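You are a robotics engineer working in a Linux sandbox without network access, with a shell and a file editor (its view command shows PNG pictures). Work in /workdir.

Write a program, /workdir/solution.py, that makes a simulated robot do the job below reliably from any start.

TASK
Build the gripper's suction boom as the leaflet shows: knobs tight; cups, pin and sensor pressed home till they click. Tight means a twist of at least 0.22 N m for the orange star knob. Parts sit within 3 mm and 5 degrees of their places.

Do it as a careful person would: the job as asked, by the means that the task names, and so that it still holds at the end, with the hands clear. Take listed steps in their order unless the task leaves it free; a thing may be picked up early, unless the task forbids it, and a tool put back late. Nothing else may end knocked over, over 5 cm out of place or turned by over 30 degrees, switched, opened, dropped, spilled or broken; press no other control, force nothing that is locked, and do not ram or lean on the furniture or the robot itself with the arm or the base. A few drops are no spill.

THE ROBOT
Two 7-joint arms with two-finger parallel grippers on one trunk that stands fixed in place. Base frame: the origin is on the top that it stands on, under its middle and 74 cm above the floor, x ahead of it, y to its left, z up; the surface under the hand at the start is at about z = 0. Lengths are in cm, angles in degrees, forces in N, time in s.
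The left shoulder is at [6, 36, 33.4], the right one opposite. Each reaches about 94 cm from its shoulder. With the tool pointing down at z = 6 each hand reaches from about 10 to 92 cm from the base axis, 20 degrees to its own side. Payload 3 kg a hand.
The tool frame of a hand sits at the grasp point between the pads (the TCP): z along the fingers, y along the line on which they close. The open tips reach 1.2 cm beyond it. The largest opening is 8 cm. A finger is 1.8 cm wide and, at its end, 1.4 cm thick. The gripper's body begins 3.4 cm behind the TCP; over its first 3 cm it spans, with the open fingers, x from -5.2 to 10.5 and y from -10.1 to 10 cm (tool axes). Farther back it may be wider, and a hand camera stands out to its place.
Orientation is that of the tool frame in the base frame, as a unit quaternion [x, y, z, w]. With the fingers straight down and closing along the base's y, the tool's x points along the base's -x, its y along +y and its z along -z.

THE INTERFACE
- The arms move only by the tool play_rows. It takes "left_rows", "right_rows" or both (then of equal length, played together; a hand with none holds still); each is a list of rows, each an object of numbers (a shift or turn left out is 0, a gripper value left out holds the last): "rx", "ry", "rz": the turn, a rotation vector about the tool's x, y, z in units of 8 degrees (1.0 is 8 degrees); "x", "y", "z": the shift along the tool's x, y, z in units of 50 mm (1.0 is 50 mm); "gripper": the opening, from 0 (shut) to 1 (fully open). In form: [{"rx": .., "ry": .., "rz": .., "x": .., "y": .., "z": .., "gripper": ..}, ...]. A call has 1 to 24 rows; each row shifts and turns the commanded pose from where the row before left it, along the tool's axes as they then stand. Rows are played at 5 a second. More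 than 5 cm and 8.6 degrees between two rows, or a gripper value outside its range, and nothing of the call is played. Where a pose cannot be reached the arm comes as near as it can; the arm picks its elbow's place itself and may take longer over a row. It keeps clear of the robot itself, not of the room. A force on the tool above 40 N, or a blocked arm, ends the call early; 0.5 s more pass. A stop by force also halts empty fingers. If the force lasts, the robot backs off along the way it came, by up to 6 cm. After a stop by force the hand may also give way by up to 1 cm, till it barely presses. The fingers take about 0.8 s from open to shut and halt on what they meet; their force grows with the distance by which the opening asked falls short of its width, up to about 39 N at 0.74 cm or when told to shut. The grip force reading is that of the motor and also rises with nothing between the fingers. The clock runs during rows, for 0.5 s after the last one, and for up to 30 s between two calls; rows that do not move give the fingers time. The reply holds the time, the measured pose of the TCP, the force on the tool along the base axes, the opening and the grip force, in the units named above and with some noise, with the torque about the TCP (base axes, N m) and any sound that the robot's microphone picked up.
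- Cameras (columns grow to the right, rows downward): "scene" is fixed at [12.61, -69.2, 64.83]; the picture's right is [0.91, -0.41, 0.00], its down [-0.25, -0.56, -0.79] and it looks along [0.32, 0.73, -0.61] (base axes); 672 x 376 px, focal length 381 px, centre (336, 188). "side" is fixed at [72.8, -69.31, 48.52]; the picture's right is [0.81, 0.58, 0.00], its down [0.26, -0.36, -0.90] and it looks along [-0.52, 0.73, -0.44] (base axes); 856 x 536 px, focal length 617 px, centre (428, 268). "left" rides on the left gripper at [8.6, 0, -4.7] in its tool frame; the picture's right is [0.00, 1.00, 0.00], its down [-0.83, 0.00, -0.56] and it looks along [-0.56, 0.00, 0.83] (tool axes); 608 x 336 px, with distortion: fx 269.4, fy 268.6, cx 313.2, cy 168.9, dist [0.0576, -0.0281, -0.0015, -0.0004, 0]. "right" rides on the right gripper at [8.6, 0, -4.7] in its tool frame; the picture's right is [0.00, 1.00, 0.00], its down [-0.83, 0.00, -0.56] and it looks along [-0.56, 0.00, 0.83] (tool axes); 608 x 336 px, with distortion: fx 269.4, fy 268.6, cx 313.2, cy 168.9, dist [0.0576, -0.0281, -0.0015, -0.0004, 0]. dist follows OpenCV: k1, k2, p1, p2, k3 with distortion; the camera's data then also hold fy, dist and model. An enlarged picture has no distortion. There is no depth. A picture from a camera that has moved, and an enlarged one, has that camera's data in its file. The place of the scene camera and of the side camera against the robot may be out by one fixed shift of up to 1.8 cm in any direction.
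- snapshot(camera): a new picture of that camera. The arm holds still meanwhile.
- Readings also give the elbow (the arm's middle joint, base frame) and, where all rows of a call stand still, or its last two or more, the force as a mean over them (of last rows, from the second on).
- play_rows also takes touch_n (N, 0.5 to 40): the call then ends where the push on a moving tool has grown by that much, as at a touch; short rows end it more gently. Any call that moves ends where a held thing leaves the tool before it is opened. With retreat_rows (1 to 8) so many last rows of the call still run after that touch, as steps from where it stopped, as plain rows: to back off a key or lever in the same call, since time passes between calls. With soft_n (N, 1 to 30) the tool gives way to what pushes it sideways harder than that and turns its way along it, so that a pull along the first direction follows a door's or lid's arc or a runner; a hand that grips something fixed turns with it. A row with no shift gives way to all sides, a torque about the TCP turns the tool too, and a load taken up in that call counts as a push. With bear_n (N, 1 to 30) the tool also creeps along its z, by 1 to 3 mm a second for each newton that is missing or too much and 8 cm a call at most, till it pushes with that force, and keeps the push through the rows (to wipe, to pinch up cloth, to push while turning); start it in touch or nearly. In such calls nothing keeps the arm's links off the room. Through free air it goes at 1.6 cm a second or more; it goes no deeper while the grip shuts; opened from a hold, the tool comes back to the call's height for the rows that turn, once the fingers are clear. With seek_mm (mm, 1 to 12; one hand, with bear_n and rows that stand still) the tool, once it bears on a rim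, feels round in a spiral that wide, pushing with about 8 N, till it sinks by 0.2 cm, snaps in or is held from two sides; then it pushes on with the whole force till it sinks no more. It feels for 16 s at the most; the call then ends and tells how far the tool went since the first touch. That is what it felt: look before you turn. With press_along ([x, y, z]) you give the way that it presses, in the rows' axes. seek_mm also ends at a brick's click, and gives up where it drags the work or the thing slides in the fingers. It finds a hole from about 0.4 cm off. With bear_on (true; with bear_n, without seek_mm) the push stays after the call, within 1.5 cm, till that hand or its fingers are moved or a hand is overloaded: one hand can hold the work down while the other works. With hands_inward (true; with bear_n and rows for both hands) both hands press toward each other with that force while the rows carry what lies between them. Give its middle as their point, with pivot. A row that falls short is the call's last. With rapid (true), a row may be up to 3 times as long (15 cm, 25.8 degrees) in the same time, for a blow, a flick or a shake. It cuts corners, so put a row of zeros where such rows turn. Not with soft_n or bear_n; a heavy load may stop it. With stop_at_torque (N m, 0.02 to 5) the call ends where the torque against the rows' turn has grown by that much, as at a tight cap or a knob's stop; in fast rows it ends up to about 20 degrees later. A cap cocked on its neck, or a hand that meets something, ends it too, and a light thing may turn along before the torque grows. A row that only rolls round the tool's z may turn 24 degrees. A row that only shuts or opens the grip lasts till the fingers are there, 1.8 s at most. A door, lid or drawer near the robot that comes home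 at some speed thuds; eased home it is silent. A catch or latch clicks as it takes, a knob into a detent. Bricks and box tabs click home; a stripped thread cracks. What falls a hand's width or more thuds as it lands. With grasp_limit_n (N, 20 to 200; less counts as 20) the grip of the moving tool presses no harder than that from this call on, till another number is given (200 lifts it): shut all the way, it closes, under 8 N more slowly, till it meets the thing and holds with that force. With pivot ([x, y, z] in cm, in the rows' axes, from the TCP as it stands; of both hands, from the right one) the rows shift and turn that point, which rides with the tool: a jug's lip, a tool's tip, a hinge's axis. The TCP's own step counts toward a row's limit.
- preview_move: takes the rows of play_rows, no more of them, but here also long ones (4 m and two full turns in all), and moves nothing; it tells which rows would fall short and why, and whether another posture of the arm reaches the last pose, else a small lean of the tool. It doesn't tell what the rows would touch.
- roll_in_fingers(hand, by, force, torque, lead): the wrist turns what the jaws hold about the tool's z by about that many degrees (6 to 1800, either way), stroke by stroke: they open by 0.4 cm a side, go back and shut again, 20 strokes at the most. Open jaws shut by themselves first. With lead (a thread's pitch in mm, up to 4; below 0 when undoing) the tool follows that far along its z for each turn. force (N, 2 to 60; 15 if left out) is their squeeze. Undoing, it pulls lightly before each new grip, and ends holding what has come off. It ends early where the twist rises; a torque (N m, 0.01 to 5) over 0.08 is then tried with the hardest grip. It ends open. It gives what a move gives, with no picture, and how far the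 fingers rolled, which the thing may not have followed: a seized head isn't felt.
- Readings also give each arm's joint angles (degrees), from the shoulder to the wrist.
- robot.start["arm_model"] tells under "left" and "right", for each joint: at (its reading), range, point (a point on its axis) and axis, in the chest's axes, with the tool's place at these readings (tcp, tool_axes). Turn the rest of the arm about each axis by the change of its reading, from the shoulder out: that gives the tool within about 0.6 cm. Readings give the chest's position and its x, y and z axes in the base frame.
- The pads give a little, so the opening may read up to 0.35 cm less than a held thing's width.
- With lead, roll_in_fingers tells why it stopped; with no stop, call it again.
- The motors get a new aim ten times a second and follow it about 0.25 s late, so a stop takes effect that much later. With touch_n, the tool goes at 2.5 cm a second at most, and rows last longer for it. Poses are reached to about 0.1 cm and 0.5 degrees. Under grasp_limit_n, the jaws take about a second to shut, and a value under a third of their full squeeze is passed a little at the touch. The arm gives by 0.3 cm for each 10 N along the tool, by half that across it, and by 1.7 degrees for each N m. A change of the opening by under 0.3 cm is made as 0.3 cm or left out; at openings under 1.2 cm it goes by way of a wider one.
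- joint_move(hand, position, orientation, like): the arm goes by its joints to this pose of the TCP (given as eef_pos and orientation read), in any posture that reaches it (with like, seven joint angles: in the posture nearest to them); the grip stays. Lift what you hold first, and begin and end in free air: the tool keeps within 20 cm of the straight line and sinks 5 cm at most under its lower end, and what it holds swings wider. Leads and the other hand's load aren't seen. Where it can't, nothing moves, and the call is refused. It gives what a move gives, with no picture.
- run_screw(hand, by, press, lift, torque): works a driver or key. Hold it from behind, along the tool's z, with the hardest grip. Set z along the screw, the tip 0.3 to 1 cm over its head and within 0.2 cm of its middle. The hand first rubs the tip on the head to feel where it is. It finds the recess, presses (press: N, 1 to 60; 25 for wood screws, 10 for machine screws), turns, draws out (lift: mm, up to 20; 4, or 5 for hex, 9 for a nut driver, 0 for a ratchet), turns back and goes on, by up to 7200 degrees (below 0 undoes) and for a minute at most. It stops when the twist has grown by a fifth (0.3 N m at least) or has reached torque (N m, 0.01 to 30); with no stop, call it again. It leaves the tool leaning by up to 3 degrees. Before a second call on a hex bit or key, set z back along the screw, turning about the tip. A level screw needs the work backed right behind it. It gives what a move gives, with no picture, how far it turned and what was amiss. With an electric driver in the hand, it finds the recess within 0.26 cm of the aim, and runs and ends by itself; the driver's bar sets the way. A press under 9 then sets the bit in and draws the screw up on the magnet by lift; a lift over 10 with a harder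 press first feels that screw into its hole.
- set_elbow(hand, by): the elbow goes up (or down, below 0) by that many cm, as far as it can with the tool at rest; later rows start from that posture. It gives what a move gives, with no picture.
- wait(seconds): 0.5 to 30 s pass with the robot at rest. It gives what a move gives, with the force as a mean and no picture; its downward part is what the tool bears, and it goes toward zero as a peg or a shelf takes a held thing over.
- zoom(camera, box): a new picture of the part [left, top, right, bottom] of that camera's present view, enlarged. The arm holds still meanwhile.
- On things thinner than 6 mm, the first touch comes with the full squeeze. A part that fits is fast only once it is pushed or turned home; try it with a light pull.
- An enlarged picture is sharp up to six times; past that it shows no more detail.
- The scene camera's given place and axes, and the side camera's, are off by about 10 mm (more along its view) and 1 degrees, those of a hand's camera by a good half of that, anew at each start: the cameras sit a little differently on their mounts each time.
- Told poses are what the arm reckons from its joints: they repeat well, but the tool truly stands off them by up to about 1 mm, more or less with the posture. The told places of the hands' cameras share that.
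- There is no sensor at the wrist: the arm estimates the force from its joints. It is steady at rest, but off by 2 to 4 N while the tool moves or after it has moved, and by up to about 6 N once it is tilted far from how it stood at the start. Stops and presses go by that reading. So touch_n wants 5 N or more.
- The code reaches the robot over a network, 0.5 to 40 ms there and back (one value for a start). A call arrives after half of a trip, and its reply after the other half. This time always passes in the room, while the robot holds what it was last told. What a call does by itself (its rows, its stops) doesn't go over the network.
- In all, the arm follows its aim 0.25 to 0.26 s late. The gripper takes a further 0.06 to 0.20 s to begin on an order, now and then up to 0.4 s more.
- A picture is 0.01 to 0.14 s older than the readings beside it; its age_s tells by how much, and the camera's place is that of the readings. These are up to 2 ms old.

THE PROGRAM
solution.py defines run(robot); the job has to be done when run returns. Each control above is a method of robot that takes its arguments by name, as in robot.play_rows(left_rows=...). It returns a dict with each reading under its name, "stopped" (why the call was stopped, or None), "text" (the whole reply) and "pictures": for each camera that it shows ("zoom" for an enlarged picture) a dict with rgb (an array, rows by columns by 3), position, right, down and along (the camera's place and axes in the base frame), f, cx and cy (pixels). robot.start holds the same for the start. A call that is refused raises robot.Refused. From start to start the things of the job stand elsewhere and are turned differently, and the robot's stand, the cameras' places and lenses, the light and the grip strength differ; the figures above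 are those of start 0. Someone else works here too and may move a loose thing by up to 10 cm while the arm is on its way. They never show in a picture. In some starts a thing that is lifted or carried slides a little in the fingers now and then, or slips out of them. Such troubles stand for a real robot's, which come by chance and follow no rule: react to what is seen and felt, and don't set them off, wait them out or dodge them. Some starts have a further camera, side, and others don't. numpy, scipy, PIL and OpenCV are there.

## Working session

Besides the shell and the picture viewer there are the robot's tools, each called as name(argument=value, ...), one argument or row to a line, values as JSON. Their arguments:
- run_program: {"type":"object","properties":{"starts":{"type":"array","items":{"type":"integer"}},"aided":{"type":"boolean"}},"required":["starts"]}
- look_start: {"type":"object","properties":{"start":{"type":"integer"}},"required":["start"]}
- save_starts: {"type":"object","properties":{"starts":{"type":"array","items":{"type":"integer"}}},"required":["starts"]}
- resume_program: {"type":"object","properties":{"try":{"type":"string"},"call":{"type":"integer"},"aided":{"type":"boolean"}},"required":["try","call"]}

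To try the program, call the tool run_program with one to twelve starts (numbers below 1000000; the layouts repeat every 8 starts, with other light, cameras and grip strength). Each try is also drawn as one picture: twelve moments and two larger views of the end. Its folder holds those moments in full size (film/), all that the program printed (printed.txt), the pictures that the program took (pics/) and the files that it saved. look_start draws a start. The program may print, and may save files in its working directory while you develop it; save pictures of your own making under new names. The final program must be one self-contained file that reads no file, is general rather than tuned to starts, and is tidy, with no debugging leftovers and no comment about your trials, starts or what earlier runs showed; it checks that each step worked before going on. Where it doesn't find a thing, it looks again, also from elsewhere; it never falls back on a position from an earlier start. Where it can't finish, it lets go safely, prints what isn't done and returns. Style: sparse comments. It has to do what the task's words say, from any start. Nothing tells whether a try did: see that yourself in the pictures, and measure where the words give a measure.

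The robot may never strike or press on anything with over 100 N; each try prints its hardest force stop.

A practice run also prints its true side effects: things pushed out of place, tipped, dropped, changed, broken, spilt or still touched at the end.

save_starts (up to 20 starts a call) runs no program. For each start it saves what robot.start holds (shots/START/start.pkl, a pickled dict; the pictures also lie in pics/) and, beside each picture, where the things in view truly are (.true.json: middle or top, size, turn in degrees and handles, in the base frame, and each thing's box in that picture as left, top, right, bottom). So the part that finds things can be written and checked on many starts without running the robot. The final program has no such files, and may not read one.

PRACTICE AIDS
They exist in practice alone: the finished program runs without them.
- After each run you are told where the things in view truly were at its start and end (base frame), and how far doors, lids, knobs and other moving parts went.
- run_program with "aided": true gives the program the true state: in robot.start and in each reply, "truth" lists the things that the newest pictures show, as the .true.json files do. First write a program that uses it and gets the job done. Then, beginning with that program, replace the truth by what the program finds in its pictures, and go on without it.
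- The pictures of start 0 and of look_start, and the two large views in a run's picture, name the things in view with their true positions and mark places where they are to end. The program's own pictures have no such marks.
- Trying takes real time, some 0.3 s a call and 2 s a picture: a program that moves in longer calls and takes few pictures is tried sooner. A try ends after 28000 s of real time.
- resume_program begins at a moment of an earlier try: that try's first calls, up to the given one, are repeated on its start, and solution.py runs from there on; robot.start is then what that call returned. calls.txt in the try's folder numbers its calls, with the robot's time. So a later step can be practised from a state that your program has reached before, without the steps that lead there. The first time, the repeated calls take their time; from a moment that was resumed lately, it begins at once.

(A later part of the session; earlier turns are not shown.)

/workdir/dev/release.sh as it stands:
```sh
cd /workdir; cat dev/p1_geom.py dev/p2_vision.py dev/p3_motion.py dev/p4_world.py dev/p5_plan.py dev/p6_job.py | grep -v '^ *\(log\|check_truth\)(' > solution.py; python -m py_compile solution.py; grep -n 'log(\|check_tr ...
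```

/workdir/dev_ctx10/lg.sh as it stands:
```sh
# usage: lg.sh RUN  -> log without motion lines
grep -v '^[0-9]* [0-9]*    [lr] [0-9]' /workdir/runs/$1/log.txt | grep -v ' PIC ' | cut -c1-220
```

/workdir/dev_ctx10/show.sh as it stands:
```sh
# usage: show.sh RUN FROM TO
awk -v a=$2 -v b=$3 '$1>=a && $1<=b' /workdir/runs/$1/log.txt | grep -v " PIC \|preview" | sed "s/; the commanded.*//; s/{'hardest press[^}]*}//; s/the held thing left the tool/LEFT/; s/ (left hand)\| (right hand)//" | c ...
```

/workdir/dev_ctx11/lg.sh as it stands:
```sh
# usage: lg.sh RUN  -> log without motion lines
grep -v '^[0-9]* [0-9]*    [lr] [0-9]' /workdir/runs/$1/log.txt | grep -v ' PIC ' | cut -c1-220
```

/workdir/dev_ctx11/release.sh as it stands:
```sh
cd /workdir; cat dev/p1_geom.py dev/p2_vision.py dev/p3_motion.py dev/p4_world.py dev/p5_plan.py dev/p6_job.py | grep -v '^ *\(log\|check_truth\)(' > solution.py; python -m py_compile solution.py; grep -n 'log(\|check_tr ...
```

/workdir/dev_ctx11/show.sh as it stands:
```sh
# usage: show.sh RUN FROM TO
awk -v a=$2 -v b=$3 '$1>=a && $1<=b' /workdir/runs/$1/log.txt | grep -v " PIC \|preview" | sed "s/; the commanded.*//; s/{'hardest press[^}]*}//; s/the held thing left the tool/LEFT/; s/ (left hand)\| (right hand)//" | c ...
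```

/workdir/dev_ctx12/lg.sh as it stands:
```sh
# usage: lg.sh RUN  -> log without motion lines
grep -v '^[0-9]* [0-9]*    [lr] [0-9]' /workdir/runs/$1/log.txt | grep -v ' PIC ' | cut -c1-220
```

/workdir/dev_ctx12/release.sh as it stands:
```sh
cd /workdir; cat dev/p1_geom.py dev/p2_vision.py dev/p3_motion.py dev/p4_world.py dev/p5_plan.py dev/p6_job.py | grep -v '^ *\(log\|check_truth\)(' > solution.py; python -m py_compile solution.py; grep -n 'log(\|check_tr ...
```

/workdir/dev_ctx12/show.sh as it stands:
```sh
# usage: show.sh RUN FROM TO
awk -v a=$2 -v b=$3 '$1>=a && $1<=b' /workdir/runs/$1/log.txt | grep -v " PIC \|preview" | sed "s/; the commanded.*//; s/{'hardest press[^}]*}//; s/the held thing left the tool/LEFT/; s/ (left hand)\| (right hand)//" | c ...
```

```bash
cd /workdir; for s in 67 68; do sh dev/lg.sh 042_start$s | grep "cup\|TROUBLE\|SLID\|LOOSEN\|NO ROUTE" | grep -v "EXAMINE\| cup \[.*True" | cut -c1-170 | tail -16;  done; n=$(grep "PLAN cup .* mount [0-9.]* " runs/042_start67/log.txt | tail -1 | cut -d' ' -f1); sh dev/show.sh 042_start67 $((n+4)) $((n+30)) 170 | tail -26
```

```text
113 155 PLAN cup right stage 3.41 [ 0.   2.5  4.1 60.   0.   0.   0.   0. ] mount 0 lean 0 0 [0. 0. 1.] [ 18.03  -1.06   0.   -30.     0.  ]
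121 165 NOTE cup [0.08 0.08 0.  ] [ 0.29  0.91 60.84]
127 175 HOLD cup [ 0.52  0.91 72.  ] [-0.1  -0.01  0.08] [-0.59 -0.18 -0.  ] [ 0.56  0.91 72.  ]
142 192 PLAN cup right stage 2.59 [ 0.   2.5  4.1 60.   0.   0.   0.   0. ] mount 0 lean 0 0 [0. 0. 1.] [ 40.03   2.93   0.   120.     0.  ]
150 203 NOTE cup [0.08 0.11 0.  ] [ 0.27  0.89 62.28]
155 211 HOLD cup [ 0.51  0.91 72.  ] [-0.01  0.01 -0.  ] [-0.05  0.11 -0.  ] [ 0.52  0.91 72.  ]
641 1021 PLAN cup right mount 0.6 [ 0.   2.5  4.1 75.  12.   0.   0.   0. ] mount 0 lean 12 12 [0. 0. 1.] [35.   29.45 11.6  -0.09  0.  ]
649 1032 NOTE cup [0.05 0.03 0.  ] [ 0.08  0.71 66.42]
656 1043 HOLD cup [ 0.28  0.9  60.12] [-0.07  0.01  0.03] [ 0.04 -2.03  0.  ] [ 0.3   0.89 59.4 ]
658 1049 HEIGHT cup 0 0.07
666 1059 CONFIRM cup [-0.02 -0.01  0.  ] [ 0.37  0.97 70.2 ]
675 1066 PLAN cup right mount 0.23 [ 0.   2.5  4.1 45.   0.   0.   0.   0. ] mount 0 lean 0 0 [0. 0. 1.] [24.99  7.48 11.6  59.99  0.  ]
683 1076 NOTE cup [-0.08  0.1   0.  ] [ 0.1   0.82 54.9 ]
694 1090 HOLD cup [ 0.12  0.76 35.28] [-0.18  0.01  0.1 ] [-0.22 -3.01  0.  ] [ 0.13  0.74 34.02]
696 1096 HEIGHT cup 0 0.15
703 1104 CONFIRM cup [ 0.02 -0.04  0.05] [ 0.48  0.99 49.86]
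808 1136 RECOGNISE cup [ 50.75 -32.25   2.04] [94.27 66.  ] [  0.35   0.97 191.34]
808 1136 ENTER cup [ 50.75 -32.25   2.04] None False
814 1154 PLAN cup right stage 4.79 [0.  0.  5.  0.  0.  0.  0.  0.2] carry [  0.    0.    3.8   0.  159.    0. ] lean 45 21 [0. 0. 1.] [ 56.   -39.95  -0.05  30.     0.  
822 1168 NOTE cup [-0.01 -0.04  0.  ] [ 0.11  0.74 84.06]
850 1204 RECOGNISE cup [ 55.98 -39.88   2.41] [16.73  0.  ] [ 0.46  1.   61.92]
850 1204 ENTER cup [ 55.98 -39.88   2.41] None False
861 1228 PLAN cup right mount 0.11 [ 0.   2.5  4.1 60.   0.   0.   0.   0. ] mount 0 lean 0 0 [0. 0. 1.] [35.02 24.51 11.6  44.39  0.  ]
869 1238 NOTE cup [0.06 0.02 0.  ] [ 0.1   0.74 52.92]
875 1247 HOLD cup [ 0.12  0.76 40.14] [ 0.13  0.01 -0.13] [-0.06  1.19  0.  ] [ 0.12  0.77 40.14]
877 1253 HEIGHT cup 0 0.13
885 1264 CONFIRM cup [-0.02  0.04  0.06] [ 0.41  0.9  49.14]
894 1272 PLAN cup right mount 0.03 [ 0.   2.5  4.1 30.   0.   0.   0.   0. ] mount 0 lean 0 0 [0. 0. 1.] [24.97  2.49 11.6  74.71  0.  ]
902 1283 NOTE cup [0.01 0.13 0.  ] [ 0.1   0.7  51.66]
908 1293 HOLD cup [ 0.15  0.71 36.  ] [ 0.32 -0.01 -0.58] [ 0.46  4.5  -0.  ] [ 0.1   0.77 36.  ]
910 1299 HEIGHT cup 0 0.14
917 1308 CONFIRM cup [-0.    0.02  0.07] [ 0.43  0.97 48.24]
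683 1076 NOTE cup [-0.08  0.1   0.  ] [ 0.1   0.82 54.9 ]
683 1076     truth err [-0.14 -0.07 -0.05]  tilt 0 vs 0.0
684 1078    r 5  [40.19, 2.96, 3.98] yaw 165 lean 0 F [-0.9, 2.7, -1.0] Tz 0.02 op 2.81 27.2 E [ 27 -26  56] sw -19 q3 29  
685 1079    r 4  [40.14, 2.97, 8.49] yaw 165 lean 0 F [-0.3, 1.0, -2.1] Tz -0.04 op 2.81 26.8 E [ 25 -28  59] sw -18 q3 35  
686 1080    r 0 JM [40.17, 2.94, 8.46] yaw 165 lean 0 F [-1.0, 2.4, -0.7] Tz 0.05 op 2.81 27.2 E [ 23 -26  59] sw -14 q3 29  
687 1081    r 0 JM [40.14, 2.97, 8.48] yaw 165 lean 0 F [-0.7, 1.9, -1.6] Tz 0.05 op 2.81 26.8 E [ 22 -26  60] sw -11 q3 25  
688 1082    r 0 JM [40.16, 2.96, 8.52] yaw 165 lean 0 F [-0.9, 2.5, -2.0] Tz 0.04 op 2.81 26.9 E [ 21 -24  60] sw -7 q3 16  
689 1083    r 0 JM [40.17, 2.94, 8.52] yaw 165 lean 0 F [-0.7, 2.2, -1.2] Tz -0.03 op 2.81 27.1 E [ 20 -24  60] sw -5 q3 11  
690 1084    r 0 JM [40.17, 2.94, 8.51] yaw 165 lean 0 F [-1.5, 2.6, -0.3] Tz 0.02 op 2.81 26.4 E [ 19 -23  60] sw -3 q3 6  
690 1084 SWING 5 [ 10.  26.  35. 132. -30.  30. -95.] [  46.   20.    3.  134.   -2.   26. -115.]
692 1089    r 20  [25.03, 7.44, 16.7] yaw 105 lean 0 F [-1.5, 1.2, -0.4] Tz 0.04 op 4.05 29.5 E [ 10 -27  64] sw -1 q3 13  
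693 1090    r 3  [25.03, 7.44, 16.69] yaw 105 lean 0 F [-1.6, 1.3, -0.4] Tz 0.05 op 4.05 28.6 E [ 10 -27  64] sw -1 q3 13  
694 1090 HOLD cup [ 0.12  0.76 35.28] [-0.18  0.01  0.1 ] [-0.22 -3.01  0.  ] [ 0.13  0.74 34.02]
694 1090     truth err [-0.02 -0.05  0.02]  tilt 0 vs 0.1
695 1092    r 3 {'touch_n': 10} [25.04, 7.47, 15.65] yaw 105 lean 0 F [-0.5, 2.4, 0.9] Tz 0.14 op 4.05 28.7 E [ 11 -26  64] sw -1 q3 13  
696 1096    r 21 {'touch_n': 6.0} [25.03, 7.49, 14.27] yaw 105 lean 0 F [-1.3, 1.8, 1.8] Tz 0.27 op 4.05 29.0 E [ 12 -25  64] sw -2 q3 13 stopped in row 17: TOUCH 
696 1096 HEIGHT cup 0 0.15
697 1097    r 3  [25.03, 7.49, 14.25] yaw 105 lean 0 F [-2.6, -1.1, 9.0] Tz 0.26 op 4.05 28.8 E [ 12 -25  64] sw -2 q3 13  
698 1098    r 4  [25.03, 7.5, 14.24] yaw 105 lean 0 F [-4.0, -3.9, 16.4] Tz 0.27 op 4.05 28.9 E [ 12 -25  64] sw -2 q3 13  
699 1100    r 4  [25.02, 7.46, 14.12] yaw 105 lean 0 F [-3.8, -7.6, 19.8] Tz 0.25 op 4.05 29.1 E [ 12 -25  64] sw -2 q3 13  {'heard': 'snap'}
700 1101    r 4  [25.02, 7.46, 14.12] yaw 105 lean 0 F [-0.8, 0.4, 3.8] Tz 0.25 op 4.05 29.2 E [ 12 -25  64] sw -2 q3 13  
701 1102    r 3  [25.02, 7.44, 14.01] yaw 105 lean 0 F [-1.3, 2.3, 0.8] Tz 0.25 op 6.26 0.1 E [ 12 -25  64] sw -2 q3 13  
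702 1104    r 6  [24.99, 7.47, 18.97] yaw 105 lean 0 F [-0.9, 2.2, -0.8] Tz 0.03 op 6.26 0.1 E [  9 -28  65] sw -0 q3 14  
703 1104 CONFIRM cup [ 0.02 -0.04  0.05] [ 0.48  0.99 49.86]
703 1104     truth err [-0.01 -0.02 -0.05]  tilt 0 vs 0.0
705 1106    l 3  [36.09, 36.17, 61.92] yaw -0 lean 0 F [-1.5, -1.7, 0.0] Tz 0.01 op 3.4 0.0 E [-7 38 63] sw 4 q3 -4  
```

```bash
cd /workdir; sed -n 1,233p dev/p2_vision.py; sed -n 288,320p dev/p2_vision.py; sh dev/release.sh; awk 'length>130{print FILENAME": "FNR": "length}' dev/p[1-6]*.py | wc -l; python -m pyflakes solution.py 2>&1 | head
```

```text
# ---------------------------------------------------------------- pictures

HUES = {'red': (-3, 11), 'orange': (22, 12), 'yellow': (56, 22), 'blue': (222, 26)}
RAY_STEPS = np.r_[np.geomspace(0.006, 0.3, 28), np.linspace(0.32, 0.9, 30)]


def ramp(value, low, high):
    return np.clip((value - low) / (high - low), 0, 1)


class Picture:
    """An undistorted picture of a hand camera with its colour and edge maps."""

    def __init__(self, data, hand, tool, opening):
        self.rgb, self.f = data['rgb'], data['f']
        self.centre = np.array([data['cx'], data['cy']], float)
        self.size = np.array(self.rgb.shape[1::-1])
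        self.hand, self.tool = hand, tool
        self.fingers = fingers(tool, opening)

    @property
    def camera(self):
        return self.tool @ self.hand.mount

    def project(self, points, camera=None):
        local = carried(inverse(self.camera if camera is None else camera), points)
        return local[..., :2] / np.maximum(local[..., 2:], 0.1) * self.f + self.centre

    def on_level(self, pixels, z):
        eye = self.camera
        rays = np.c_[(np.atleast_2d(pixels) - self.centre) / self.f, np.ones(len(np.atleast_2d(pixels)))] @ eye[:3, :3].T
        return eye[:3, 3] + rays * (z - eye[2, 3]) / np.minimum(rays[:, 2:], -0.05)

    def shows(self, points, things):
        """Which of the points lie in the picture with none of the things in front."""
        pixels = self.project(points)
        seen = ((pixels > 3) & (pixels < self.size - 4)).all(1)
        rays = points[seen, None] + (self.camera[:3, 3] - points[seen, None]) * RAY_STEPS[:, None]
        seen[seen] = distance([*self.fingers, *things], rays, 0.0).min(1, initial=0) > -0.02
        return seen

    @lru_cache(24)
    def colour(self, name, blur=0):
        """How surely each pixel has that colour, from 0 to 1."""
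        if blur:
            return cv2.GaussianBlur(self.colour(name), (0, 0), blur)
        rgb = cv2.GaussianBlur(self.rgb.astype(np.float32), (0, 0), 0.9)
        hue, saturation, bright = cv2.split(cv2.cvtColor(rgb, cv2.COLOR_RGB2HSV))
        if name in HUES:
            middle, half = HUES[name]
            vivid = ramp(saturation, 0.5, 0.62) if name == 'blue' else ramp(saturation, 0.28, 0.45)
            return ramp(np.abs(wrap(hue - middle)), half + 4, half - 4) * ramp(bright, 20, 40) * vivid
        red, green, blue = cv2.split(np.log(rgb + 12))
        dull = ramp(green - (red + blue) / 2, 0.17, 0.09) * ramp(saturation * bright, 85, 55) * ramp(red - blue, 0.6, 0.4)
        return dull * {'black': 0.6 + 0.4 * ramp(bright, 150, 100), 'grey': ramp(bright, 35, 70), 'steel': 1}[name]

    @lru_cache(9)
    def slopes(self, blur):
        """Colour gradients, scaled so that every clear edge peaks at about 1."""
        smooth = cv2.GaussianBlur(np.sqrt(self.rgb.astype(np.float32) + 4), (0, 0), blur)
        gx, gy = (cv2.Sobel(smooth, -1, k, 1 - k, scale=(blur + 0.6) / 8) for k in (1, 0))
        peak = cv2.dilate(np.sqrt((gx ** 2 + gy ** 2).sum(2)), np.ones((2 * blur + 7, 2 * blur + 7)))
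        gain = 1 / np.sqrt(cv2.blur(peak, (3, 3)) ** 2 + 0.5 ** 2)[..., None]
        return gx * gain, gy * gain

    def silhouette(self, things, grow):
        mask = np.zeros(self.rgb.shape[:2], np.uint8)
        for thing in things:
            for piece in thing.pieces:
                points = carried(thing.pose, skin(piece, 1.0))
                points = points[carried(inverse(self.camera), points)[:, 2] > 1]
                if len(points):
                    cv2.fillConvexPoly(mask, cv2.convexHull(self.project(points).round().astype(np.int32)), 1)
        return cv2.dilate(mask, np.ones((2 * grow + 1, 2 * grow + 1), np.uint8)) > 0


def sample(image, pixels, beyond=0.0):
    return cv2.remap(image, pixels.astype(np.float32), None, cv2.INTER_LINEAR, borderValue=beyond)


def edges_of(thing, eye, spacing):
    """Points and directions of the thing's edges and of its outline as seen from eye."""
    if thing.marks:
        return carried(thing.pose, thing.marks[0]), thing.marks[1] @ thing.pose[:3, :3].T
    eye = carried(inverse(thing.pose), eye)
    points, directions = [], []
    for piece in thing.pieces:
        for z in {piece.z0, piece.z1}:
            ring, along = rim(piece, z, spacing)
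            for other in thing.pieces:
                if piece.hu and other.hu and other.colour == piece.colour and other is not piece:
                    apart = piece_distance(other, ring) > 0.01
                    ring, along = ring[apart], along[apart]
            points.append(ring)
            directions.append(along)
        height = piece.z1 - piece.z0
        if height and not piece.lobes:
            if piece.hu:
                feet = tops = [(a * piece.hu, b * piece.hv) for a in (-1, 1) for b in (-1, 1)]
            else:
                u, v = eye[0] - piece.u, eye[1] - piece.v
                cosine = (piece.r0 + (piece.r1 - piece.r0) * (eye[2] - piece.z0) / height) / (math.hypot(u, v) + 1e-6)
                angles = [math.atan2(v, u) + s * math.acos(cosine) for s in (-1, 1)] if abs(cosine) < 1 else []
                feet, tops = ([(r * math.cos(a), r * math.sin(a)) for a in angles] for r in (piece.r0, piece.r1))
            count = math.ceil(height / spacing)
            for foot, top in zip(feet, tops):
                foot, top = np.r_[foot, piece.z0], np.r_[top, piece.z1]
                points.append(foot + (piece.u, piece.v, 0) + np.outer(np.arange(count) + 0.5, top - foot) / count)
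                directions.append(np.tile(top - foot, (count, 1)))
    directions = np.vstack(directions) @ thing.pose[:3, :3].T
    return carried(thing.pose, np.vstack(points)), directions / np.linalg.norm(directions, axis=1, keepdims=True)


def marked(thing, picture):
    """The thing with the edges that the picture shows on it in place of those of its shape."""
    points = np.vstack([thing.points(0.06), edges_of(thing, picture.camera[:3, 3], 0.03)[0]])
    points = points[np.random.default_rng(0).permutation(len(points))[:30000]]
    gx, gy = (sample(slope, picture.project(points)[None])[0] for slope in picture.slopes(1))
    xx, xy, yy = (gx * gx).sum(1), (gx * gy).sum(1), (gy * gy).sum(1)
    strong = np.flatnonzero(np.hypot(xx - yy, 2 * xy) > 0.5)
    strong = strong[picture.shows(points[strong], [thing])][:400]
    angles = np.arctan2(2 * xy, xx - yy)[strong] / 2
    along = np.c_[-np.sin(angles), np.cos(angles)] @ picture.camera[:3, :2].T
    return Thing(thing.kind, thing.pose, marks=(carried(inverse(thing.pose), points[strong]), along @ thing.pose[:3, :3]))


@lru_cache(None)
def paint(pieces, spacing):
    """For each colour, points just under the surface of the pieces that have it."""
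    result = {}
    for piece in pieces:
        if piece.colour and piece.z1 > piece.z0:
            inset = min(0.15, (piece.z1 - piece.z0) / 3)
            core = piece._replace(z0=piece.z0 + inset, z1=piece.z1 - inset, **{
                name: getattr(piece, name) - inset for name in ('hu', 'hv', 'r0', 'r1') if getattr(piece, name)})
            points = skin(core, spacing)
            for mark in pieces:
                if mark.z1 == mark.z0:
                    points = points[piece_distance(mark._replace(z0=-9, z1=99), points) > 0.05]
            result.setdefault(piece.colour, []).append(points)
    return {colour: np.vstack(points) for colour, points in result.items()}


class Template:
    """The edges and colours that a picture should show of some things."""

    def __init__(self, picture, things, others):
        self.picture = picture
        everything = [*things, *others]
        spacing = round(0.08 * math.sqrt(extent(things)), 2)
        points, directions = map(np.vstack, zip(*(edges_of(t, picture.camera[:3, 3], spacing) for t in things)))
        seen = picture.shows(points, everything)
        self.edges, self.directions = points[seen], directions[seen]
        self.colours, self.count, self.grain = [], 0, 2.5 * spacing
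        for thing in things:
            for colour, points in paint(thing.pieces, self.grain).items():
                points = carried(thing.pose, points)
                rest = tuple(piece for piece in thing.pieces if piece.colour != colour and piece.z1 > piece.z0)
                cover = [t for t in everything if t is not thing] + ([Thing('', thing.pose, rest)] if rest else [])
                points = points[picture.shows(points, cover)]
                if len(points):
                    self.colours.append((colour, points))
                    self.count += len(points)
        self.length = len(self.edges) * spacing
        self.scale = picture.f / np.linalg.norm(things[0].middle() - picture.camera[:3, 3])

    def match(self, motions, blur):
        """For each motion of the things, the shares of edge and of colour that the picture bears out."""
        picture = self.picture
        poses = (inverse(picture.camera) @ motions).astype(np.float32)

        def pixels(points):
            local = points.astype(np.float32) @ poses[:, :3, :3].transpose(0, 2, 1) + poses[:, None, :3, 3]
            return local[..., :2] / np.maximum(local[..., 2:], 0.1) * np.float32(picture.f) + np.float32(picture.centre)

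        at = pixels(self.edges)
        along = pixels(self.edges + 0.1 * self.directions) - at
        along /= np.linalg.norm(along, axis=2, keepdims=True) + 1e-6
        gx, gy = (sample(slope, at) for slope in picture.slopes(blur))
        across = np.linalg.norm(gx * along[..., 1:] - gy * along[..., :1], axis=2)
        strength = np.maximum(across - np.linalg.norm(gx * along[..., :1] + gy * along[..., 1:], axis=2), 0)
        edge = (strength ** 1.5).mean(1)
        if not self.count:
            return edge, edge * 0 + 1
        return edge, sum(sample(picture.colour(c, blur), pixels(p)).sum(1) for c, p in self.colours) / self.count


Fit = namedtuple('Fit', 'motion edge colour length')


def fit(things, pictures, others, spread, pivot=None, rounds=10, tries=250):
    """Finds the rigid motion of the things, within spread about the pivot, that matches the pictures best."""
    pivot = frame(*things[0].middle()) if pivot is None else pivot
    spread = np.array(spread, float)
    free = np.flatnonzero(spread)
    lever = spread * np.repeat([1, math.radians(extent(things) / 3)], 3)
    rng = np.random.default_rng(0)

    def motions(draws):
        deltas = np.zeros((len(draws), 6))
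        deltas[:, free] = draws * spread[free]
        result = np.tile(np.eye(4), (len(draws), 1, 1))
        result[:, :3, :3] = Rotation.from_rotvec(deltas[:, 3:], degrees=True).as_matrix()
        result[:, :3, 3] = deltas[:, :3]
        return pivot @ result @ inverse(pivot)

    mean, cover = np.zeros(len(free)), np.eye(len(free))
    for step in range(rounds):
        if step in (0, rounds // 2):
            start = motions(mean[None])[0]
            moved = [thing.at(start @ thing.pose) for thing in things]
            templates = [Template(picture, moved, others) for picture in pictures]
            templates = [t for t in templates if len(t.edges) > 8]
            if not templates:
                return Fit(start, 0.0, 0.0, 0.0)
            weights = np.array([t.length for t in templates]) / sum(t.length for t in templates)
        draws = rng.multivariate_normal(mean, cover, tries * (2 if step == 0 else 1))
        draws[0] = mean
        trial = motions(draws) @ inverse(start)
        wander = (np.sqrt(np.diag(cover)) * lever[free]).max() * min(1.0, 2.5 - 2.5 * (step + 1) / rounds)
        score = -0.004 * (draws ** 2).sum(1)
        for template, weight in zip(templates, weights):
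            blur = min((1, 2, 4, 8), key=lambda b: abs(b - 0.35 * wander * template.scale))
            edge, colour = template.match(trial, blur)
            score += weight * (edge + (0.6 if step < rounds // 2 else 0.2) * colour)
        best = draws[np.argsort(-score)[:tries // 10]]
        cover = 0.25 * cover + 0.9 * np.cov(best.T).reshape(cover.shape) + 0.3 * np.outer(*[best.mean(0) - mean] * 2)
        mean = best.mean(0)
    motion = motions(mean[None])
    edge, colour = weights @ np.array([t.match(motion @ inverse(start), 1) for t in templates])[..., 0]
    return Fit(motion[0], float(edge), float(colour), sum(t.length for t in templates))

    body, ring, area = [], [], 0
    for picture in pictures:
        free = ~picture.silhouette([*picture.fingers, *others], 2)
        scale = picture.f / math.dist(thing.middle(), picture.camera[:3, 3])
        own, near, far = (picture.silhouette([thing], int(width * scale)) for width in (0, 0.4, 1))
        body.extend(picture.colour(colour)[own & free])
        ring.extend(picture.colour(colour)[far & ~near & free])
        area += own.sum()
    return sum(body) - 2 * len(body) * np.mean(ring or 1) > 0.12 * area


def dark_spots(picture, width):
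    """Middles of the dark round spots that are about width pixels wide."""
    grey = cv2.GaussianBlur(picture.rgb.astype(np.float32).mean(2), (0, 0), 0.7)
    size = int(1.2 * width) * 2 + 1
    ground = cv2.morphologyEx(grey, cv2.MORPH_CLOSE, cv2.getStructuringElement(cv2.MORPH_ELLIPSE, (size, size)))
    _, _, stats, middles = cv2.connectedComponentsWithStats((grey < 0.55 * ground).astype(np.uint8))
    left, top, wide, high, area = stats.T
    good = (area > 0.3 * width ** 2) & (area < 1.6 * width ** 2) & (area > 0.66 * wide * high)
    good &= (left > 1) & (top > 1) & (left + wide < picture.size[0] - 1) & (top + high < picture.size[1] - 1)
    return middles[good]

20
python3.13: No module named pyflakes
```

```bash
cd /workdir; awk 'length>130{print NR": "$0}' solution.py; cat > dev/unused.py <<'E'
import ast,sys,collections
src=open('solution.py').read(); t=ast.parse(src)
for f in ast.walk(t):
    if isinstance(f,ast.FunctionDef):
        st={n.id for n in ast.walk(f) if isinstance(n,ast.Name) and isinstance(n.ctx,ast.Store)}|{a.arg for a in f.args.args}
        ld={n.id for n in ast.walk(f) if isinstance(n,ast.Name) and isinstance(n.ctx,ast.Load)}
        u=st-ld-{'_','self'}
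        if u: print('unused in',f.name,u)
names=collections.Counter([n.id for n in ast.walk(t) if isinstance(n,ast.Name) and isinstance(n.ctx,ast.Load)]+[n.attr for n in ast.walk(t) if isinstance(n,ast.Attribute) and isinstance(n.ctx,ast.Load)])
for n in ast.walk(t):
    if isinstance(n,(ast.FunctionDef,ast.ClassDef)) and not names[n.name] and not n.name.startswith('__'): print('unused def',n.name)
    if isinstance(n,ast.Attribute) and isinstance(n.ctx,ast.Store) and not names[n.attr]: print('unused attr',n.attr)
    if isinstance(n,ast.alias) and not names[n.asname or n.name]: print('unused import',n.name)
for n in t.body:
    if isinstance(n,ast.Assign):
        for m in ast.walk(n):
            if isinstance(m,ast.Name) and isinstance(m.ctx,ast.Store) and not names[m.id]: print('unused global',m.id)
E
python dev/unused.py
```

```text
1120:         poses = np.array([frame(x, y, 0.3, yaw, 30) for x, y, yaw in product(range(35, 71), range(-40, 51, 3), range(-40, 41, 4))])
1121:         greys = [np.where(picture.silhouette([*picture.fingers, *self.fixed], 1), np.nan, picture.colour('grey')) for picture in pictures]
1319:             result += [Grasp(0, z, {0: 2.97, 10: 3.18, 20: 3.32}[abs(off)], spin + off, tilt, 0, stroke, cost + abs(off) / 15, use)
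1357:             pad, heart = ((np.abs(x) < size) & (z < depth) & (z > -1) for size, depth in ((0.9, 1.2), (0.6, 0.6) if square else (0.9, 0.7)))
1519:         return plans(hands, part, self.later, self.mounting, [grasp for grasp in self.choice if grasp.use == 'mount' and sure], True)
1527:         return DETOUR + next(plans(self.hands, self.part.at(pose), self.later, placing, final_grasps(self.part.kind)), NO_PLAN).cost
1545:             if len(chosen) < (8 if standing else 18) and all(math.dist(grid[k], place) > (6 if standing else 9) for _, place in chosen):
1566:         return [(cost + min(14, next(plans(self.hands, lying.moved(frame(*place, turn)), self.around, anywhere, turning), NO_PLAN).cost), frame(*place, turn))
1657:         for way in (UP, -start[:3, 2], *((start @ thing.pose)[:3, 2] for thing in held), *levelled(start)[:3, :1].T * [[1], [-1]]):
1674:     outcomes = np.array([shoved(part, np.array([carried(starts[k][1], balls) + np.cross(stroke, UP) * miss for k, stroke in ways]),
1679:         if way_in(ways[n][0]) is not None and free(hand, others, end[None]) and free(hand, others, np.array(between(start, end, 1.0))):
2063:                 rest = [pose @ held_at(grasp) for pose in (*between(plan.part.pose, plan.seat, 3), shifted(plan.seat, z=APPROACH))]
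2160:         still, *slides = (fit([seen], [picture], [], (0.2 * k, 0.03, 0.25 * k, 0.3 * k, 3 * k, 2 * k * (part.kind == 'arm')), pivot, 14)
2290:         (found,), result = best_fit(guesses, [picture], self.world.things(part), (0.15, 0.15, 0.15, 0, 0, 10 * (part.kind == 'knob')))
2334:             if hand.reaches([*hand.arc(hand.aim, outer), start, end]) and (not taking or (plan := self.first_reachable(taking(hand)))):
unused in anywhere {'grasp', 'hand'}
unused in find_standing {'score'}
unused in start_thread {'height'}
unused in confirm {'found'}
unused in fault {'hand', 'pose'}
```

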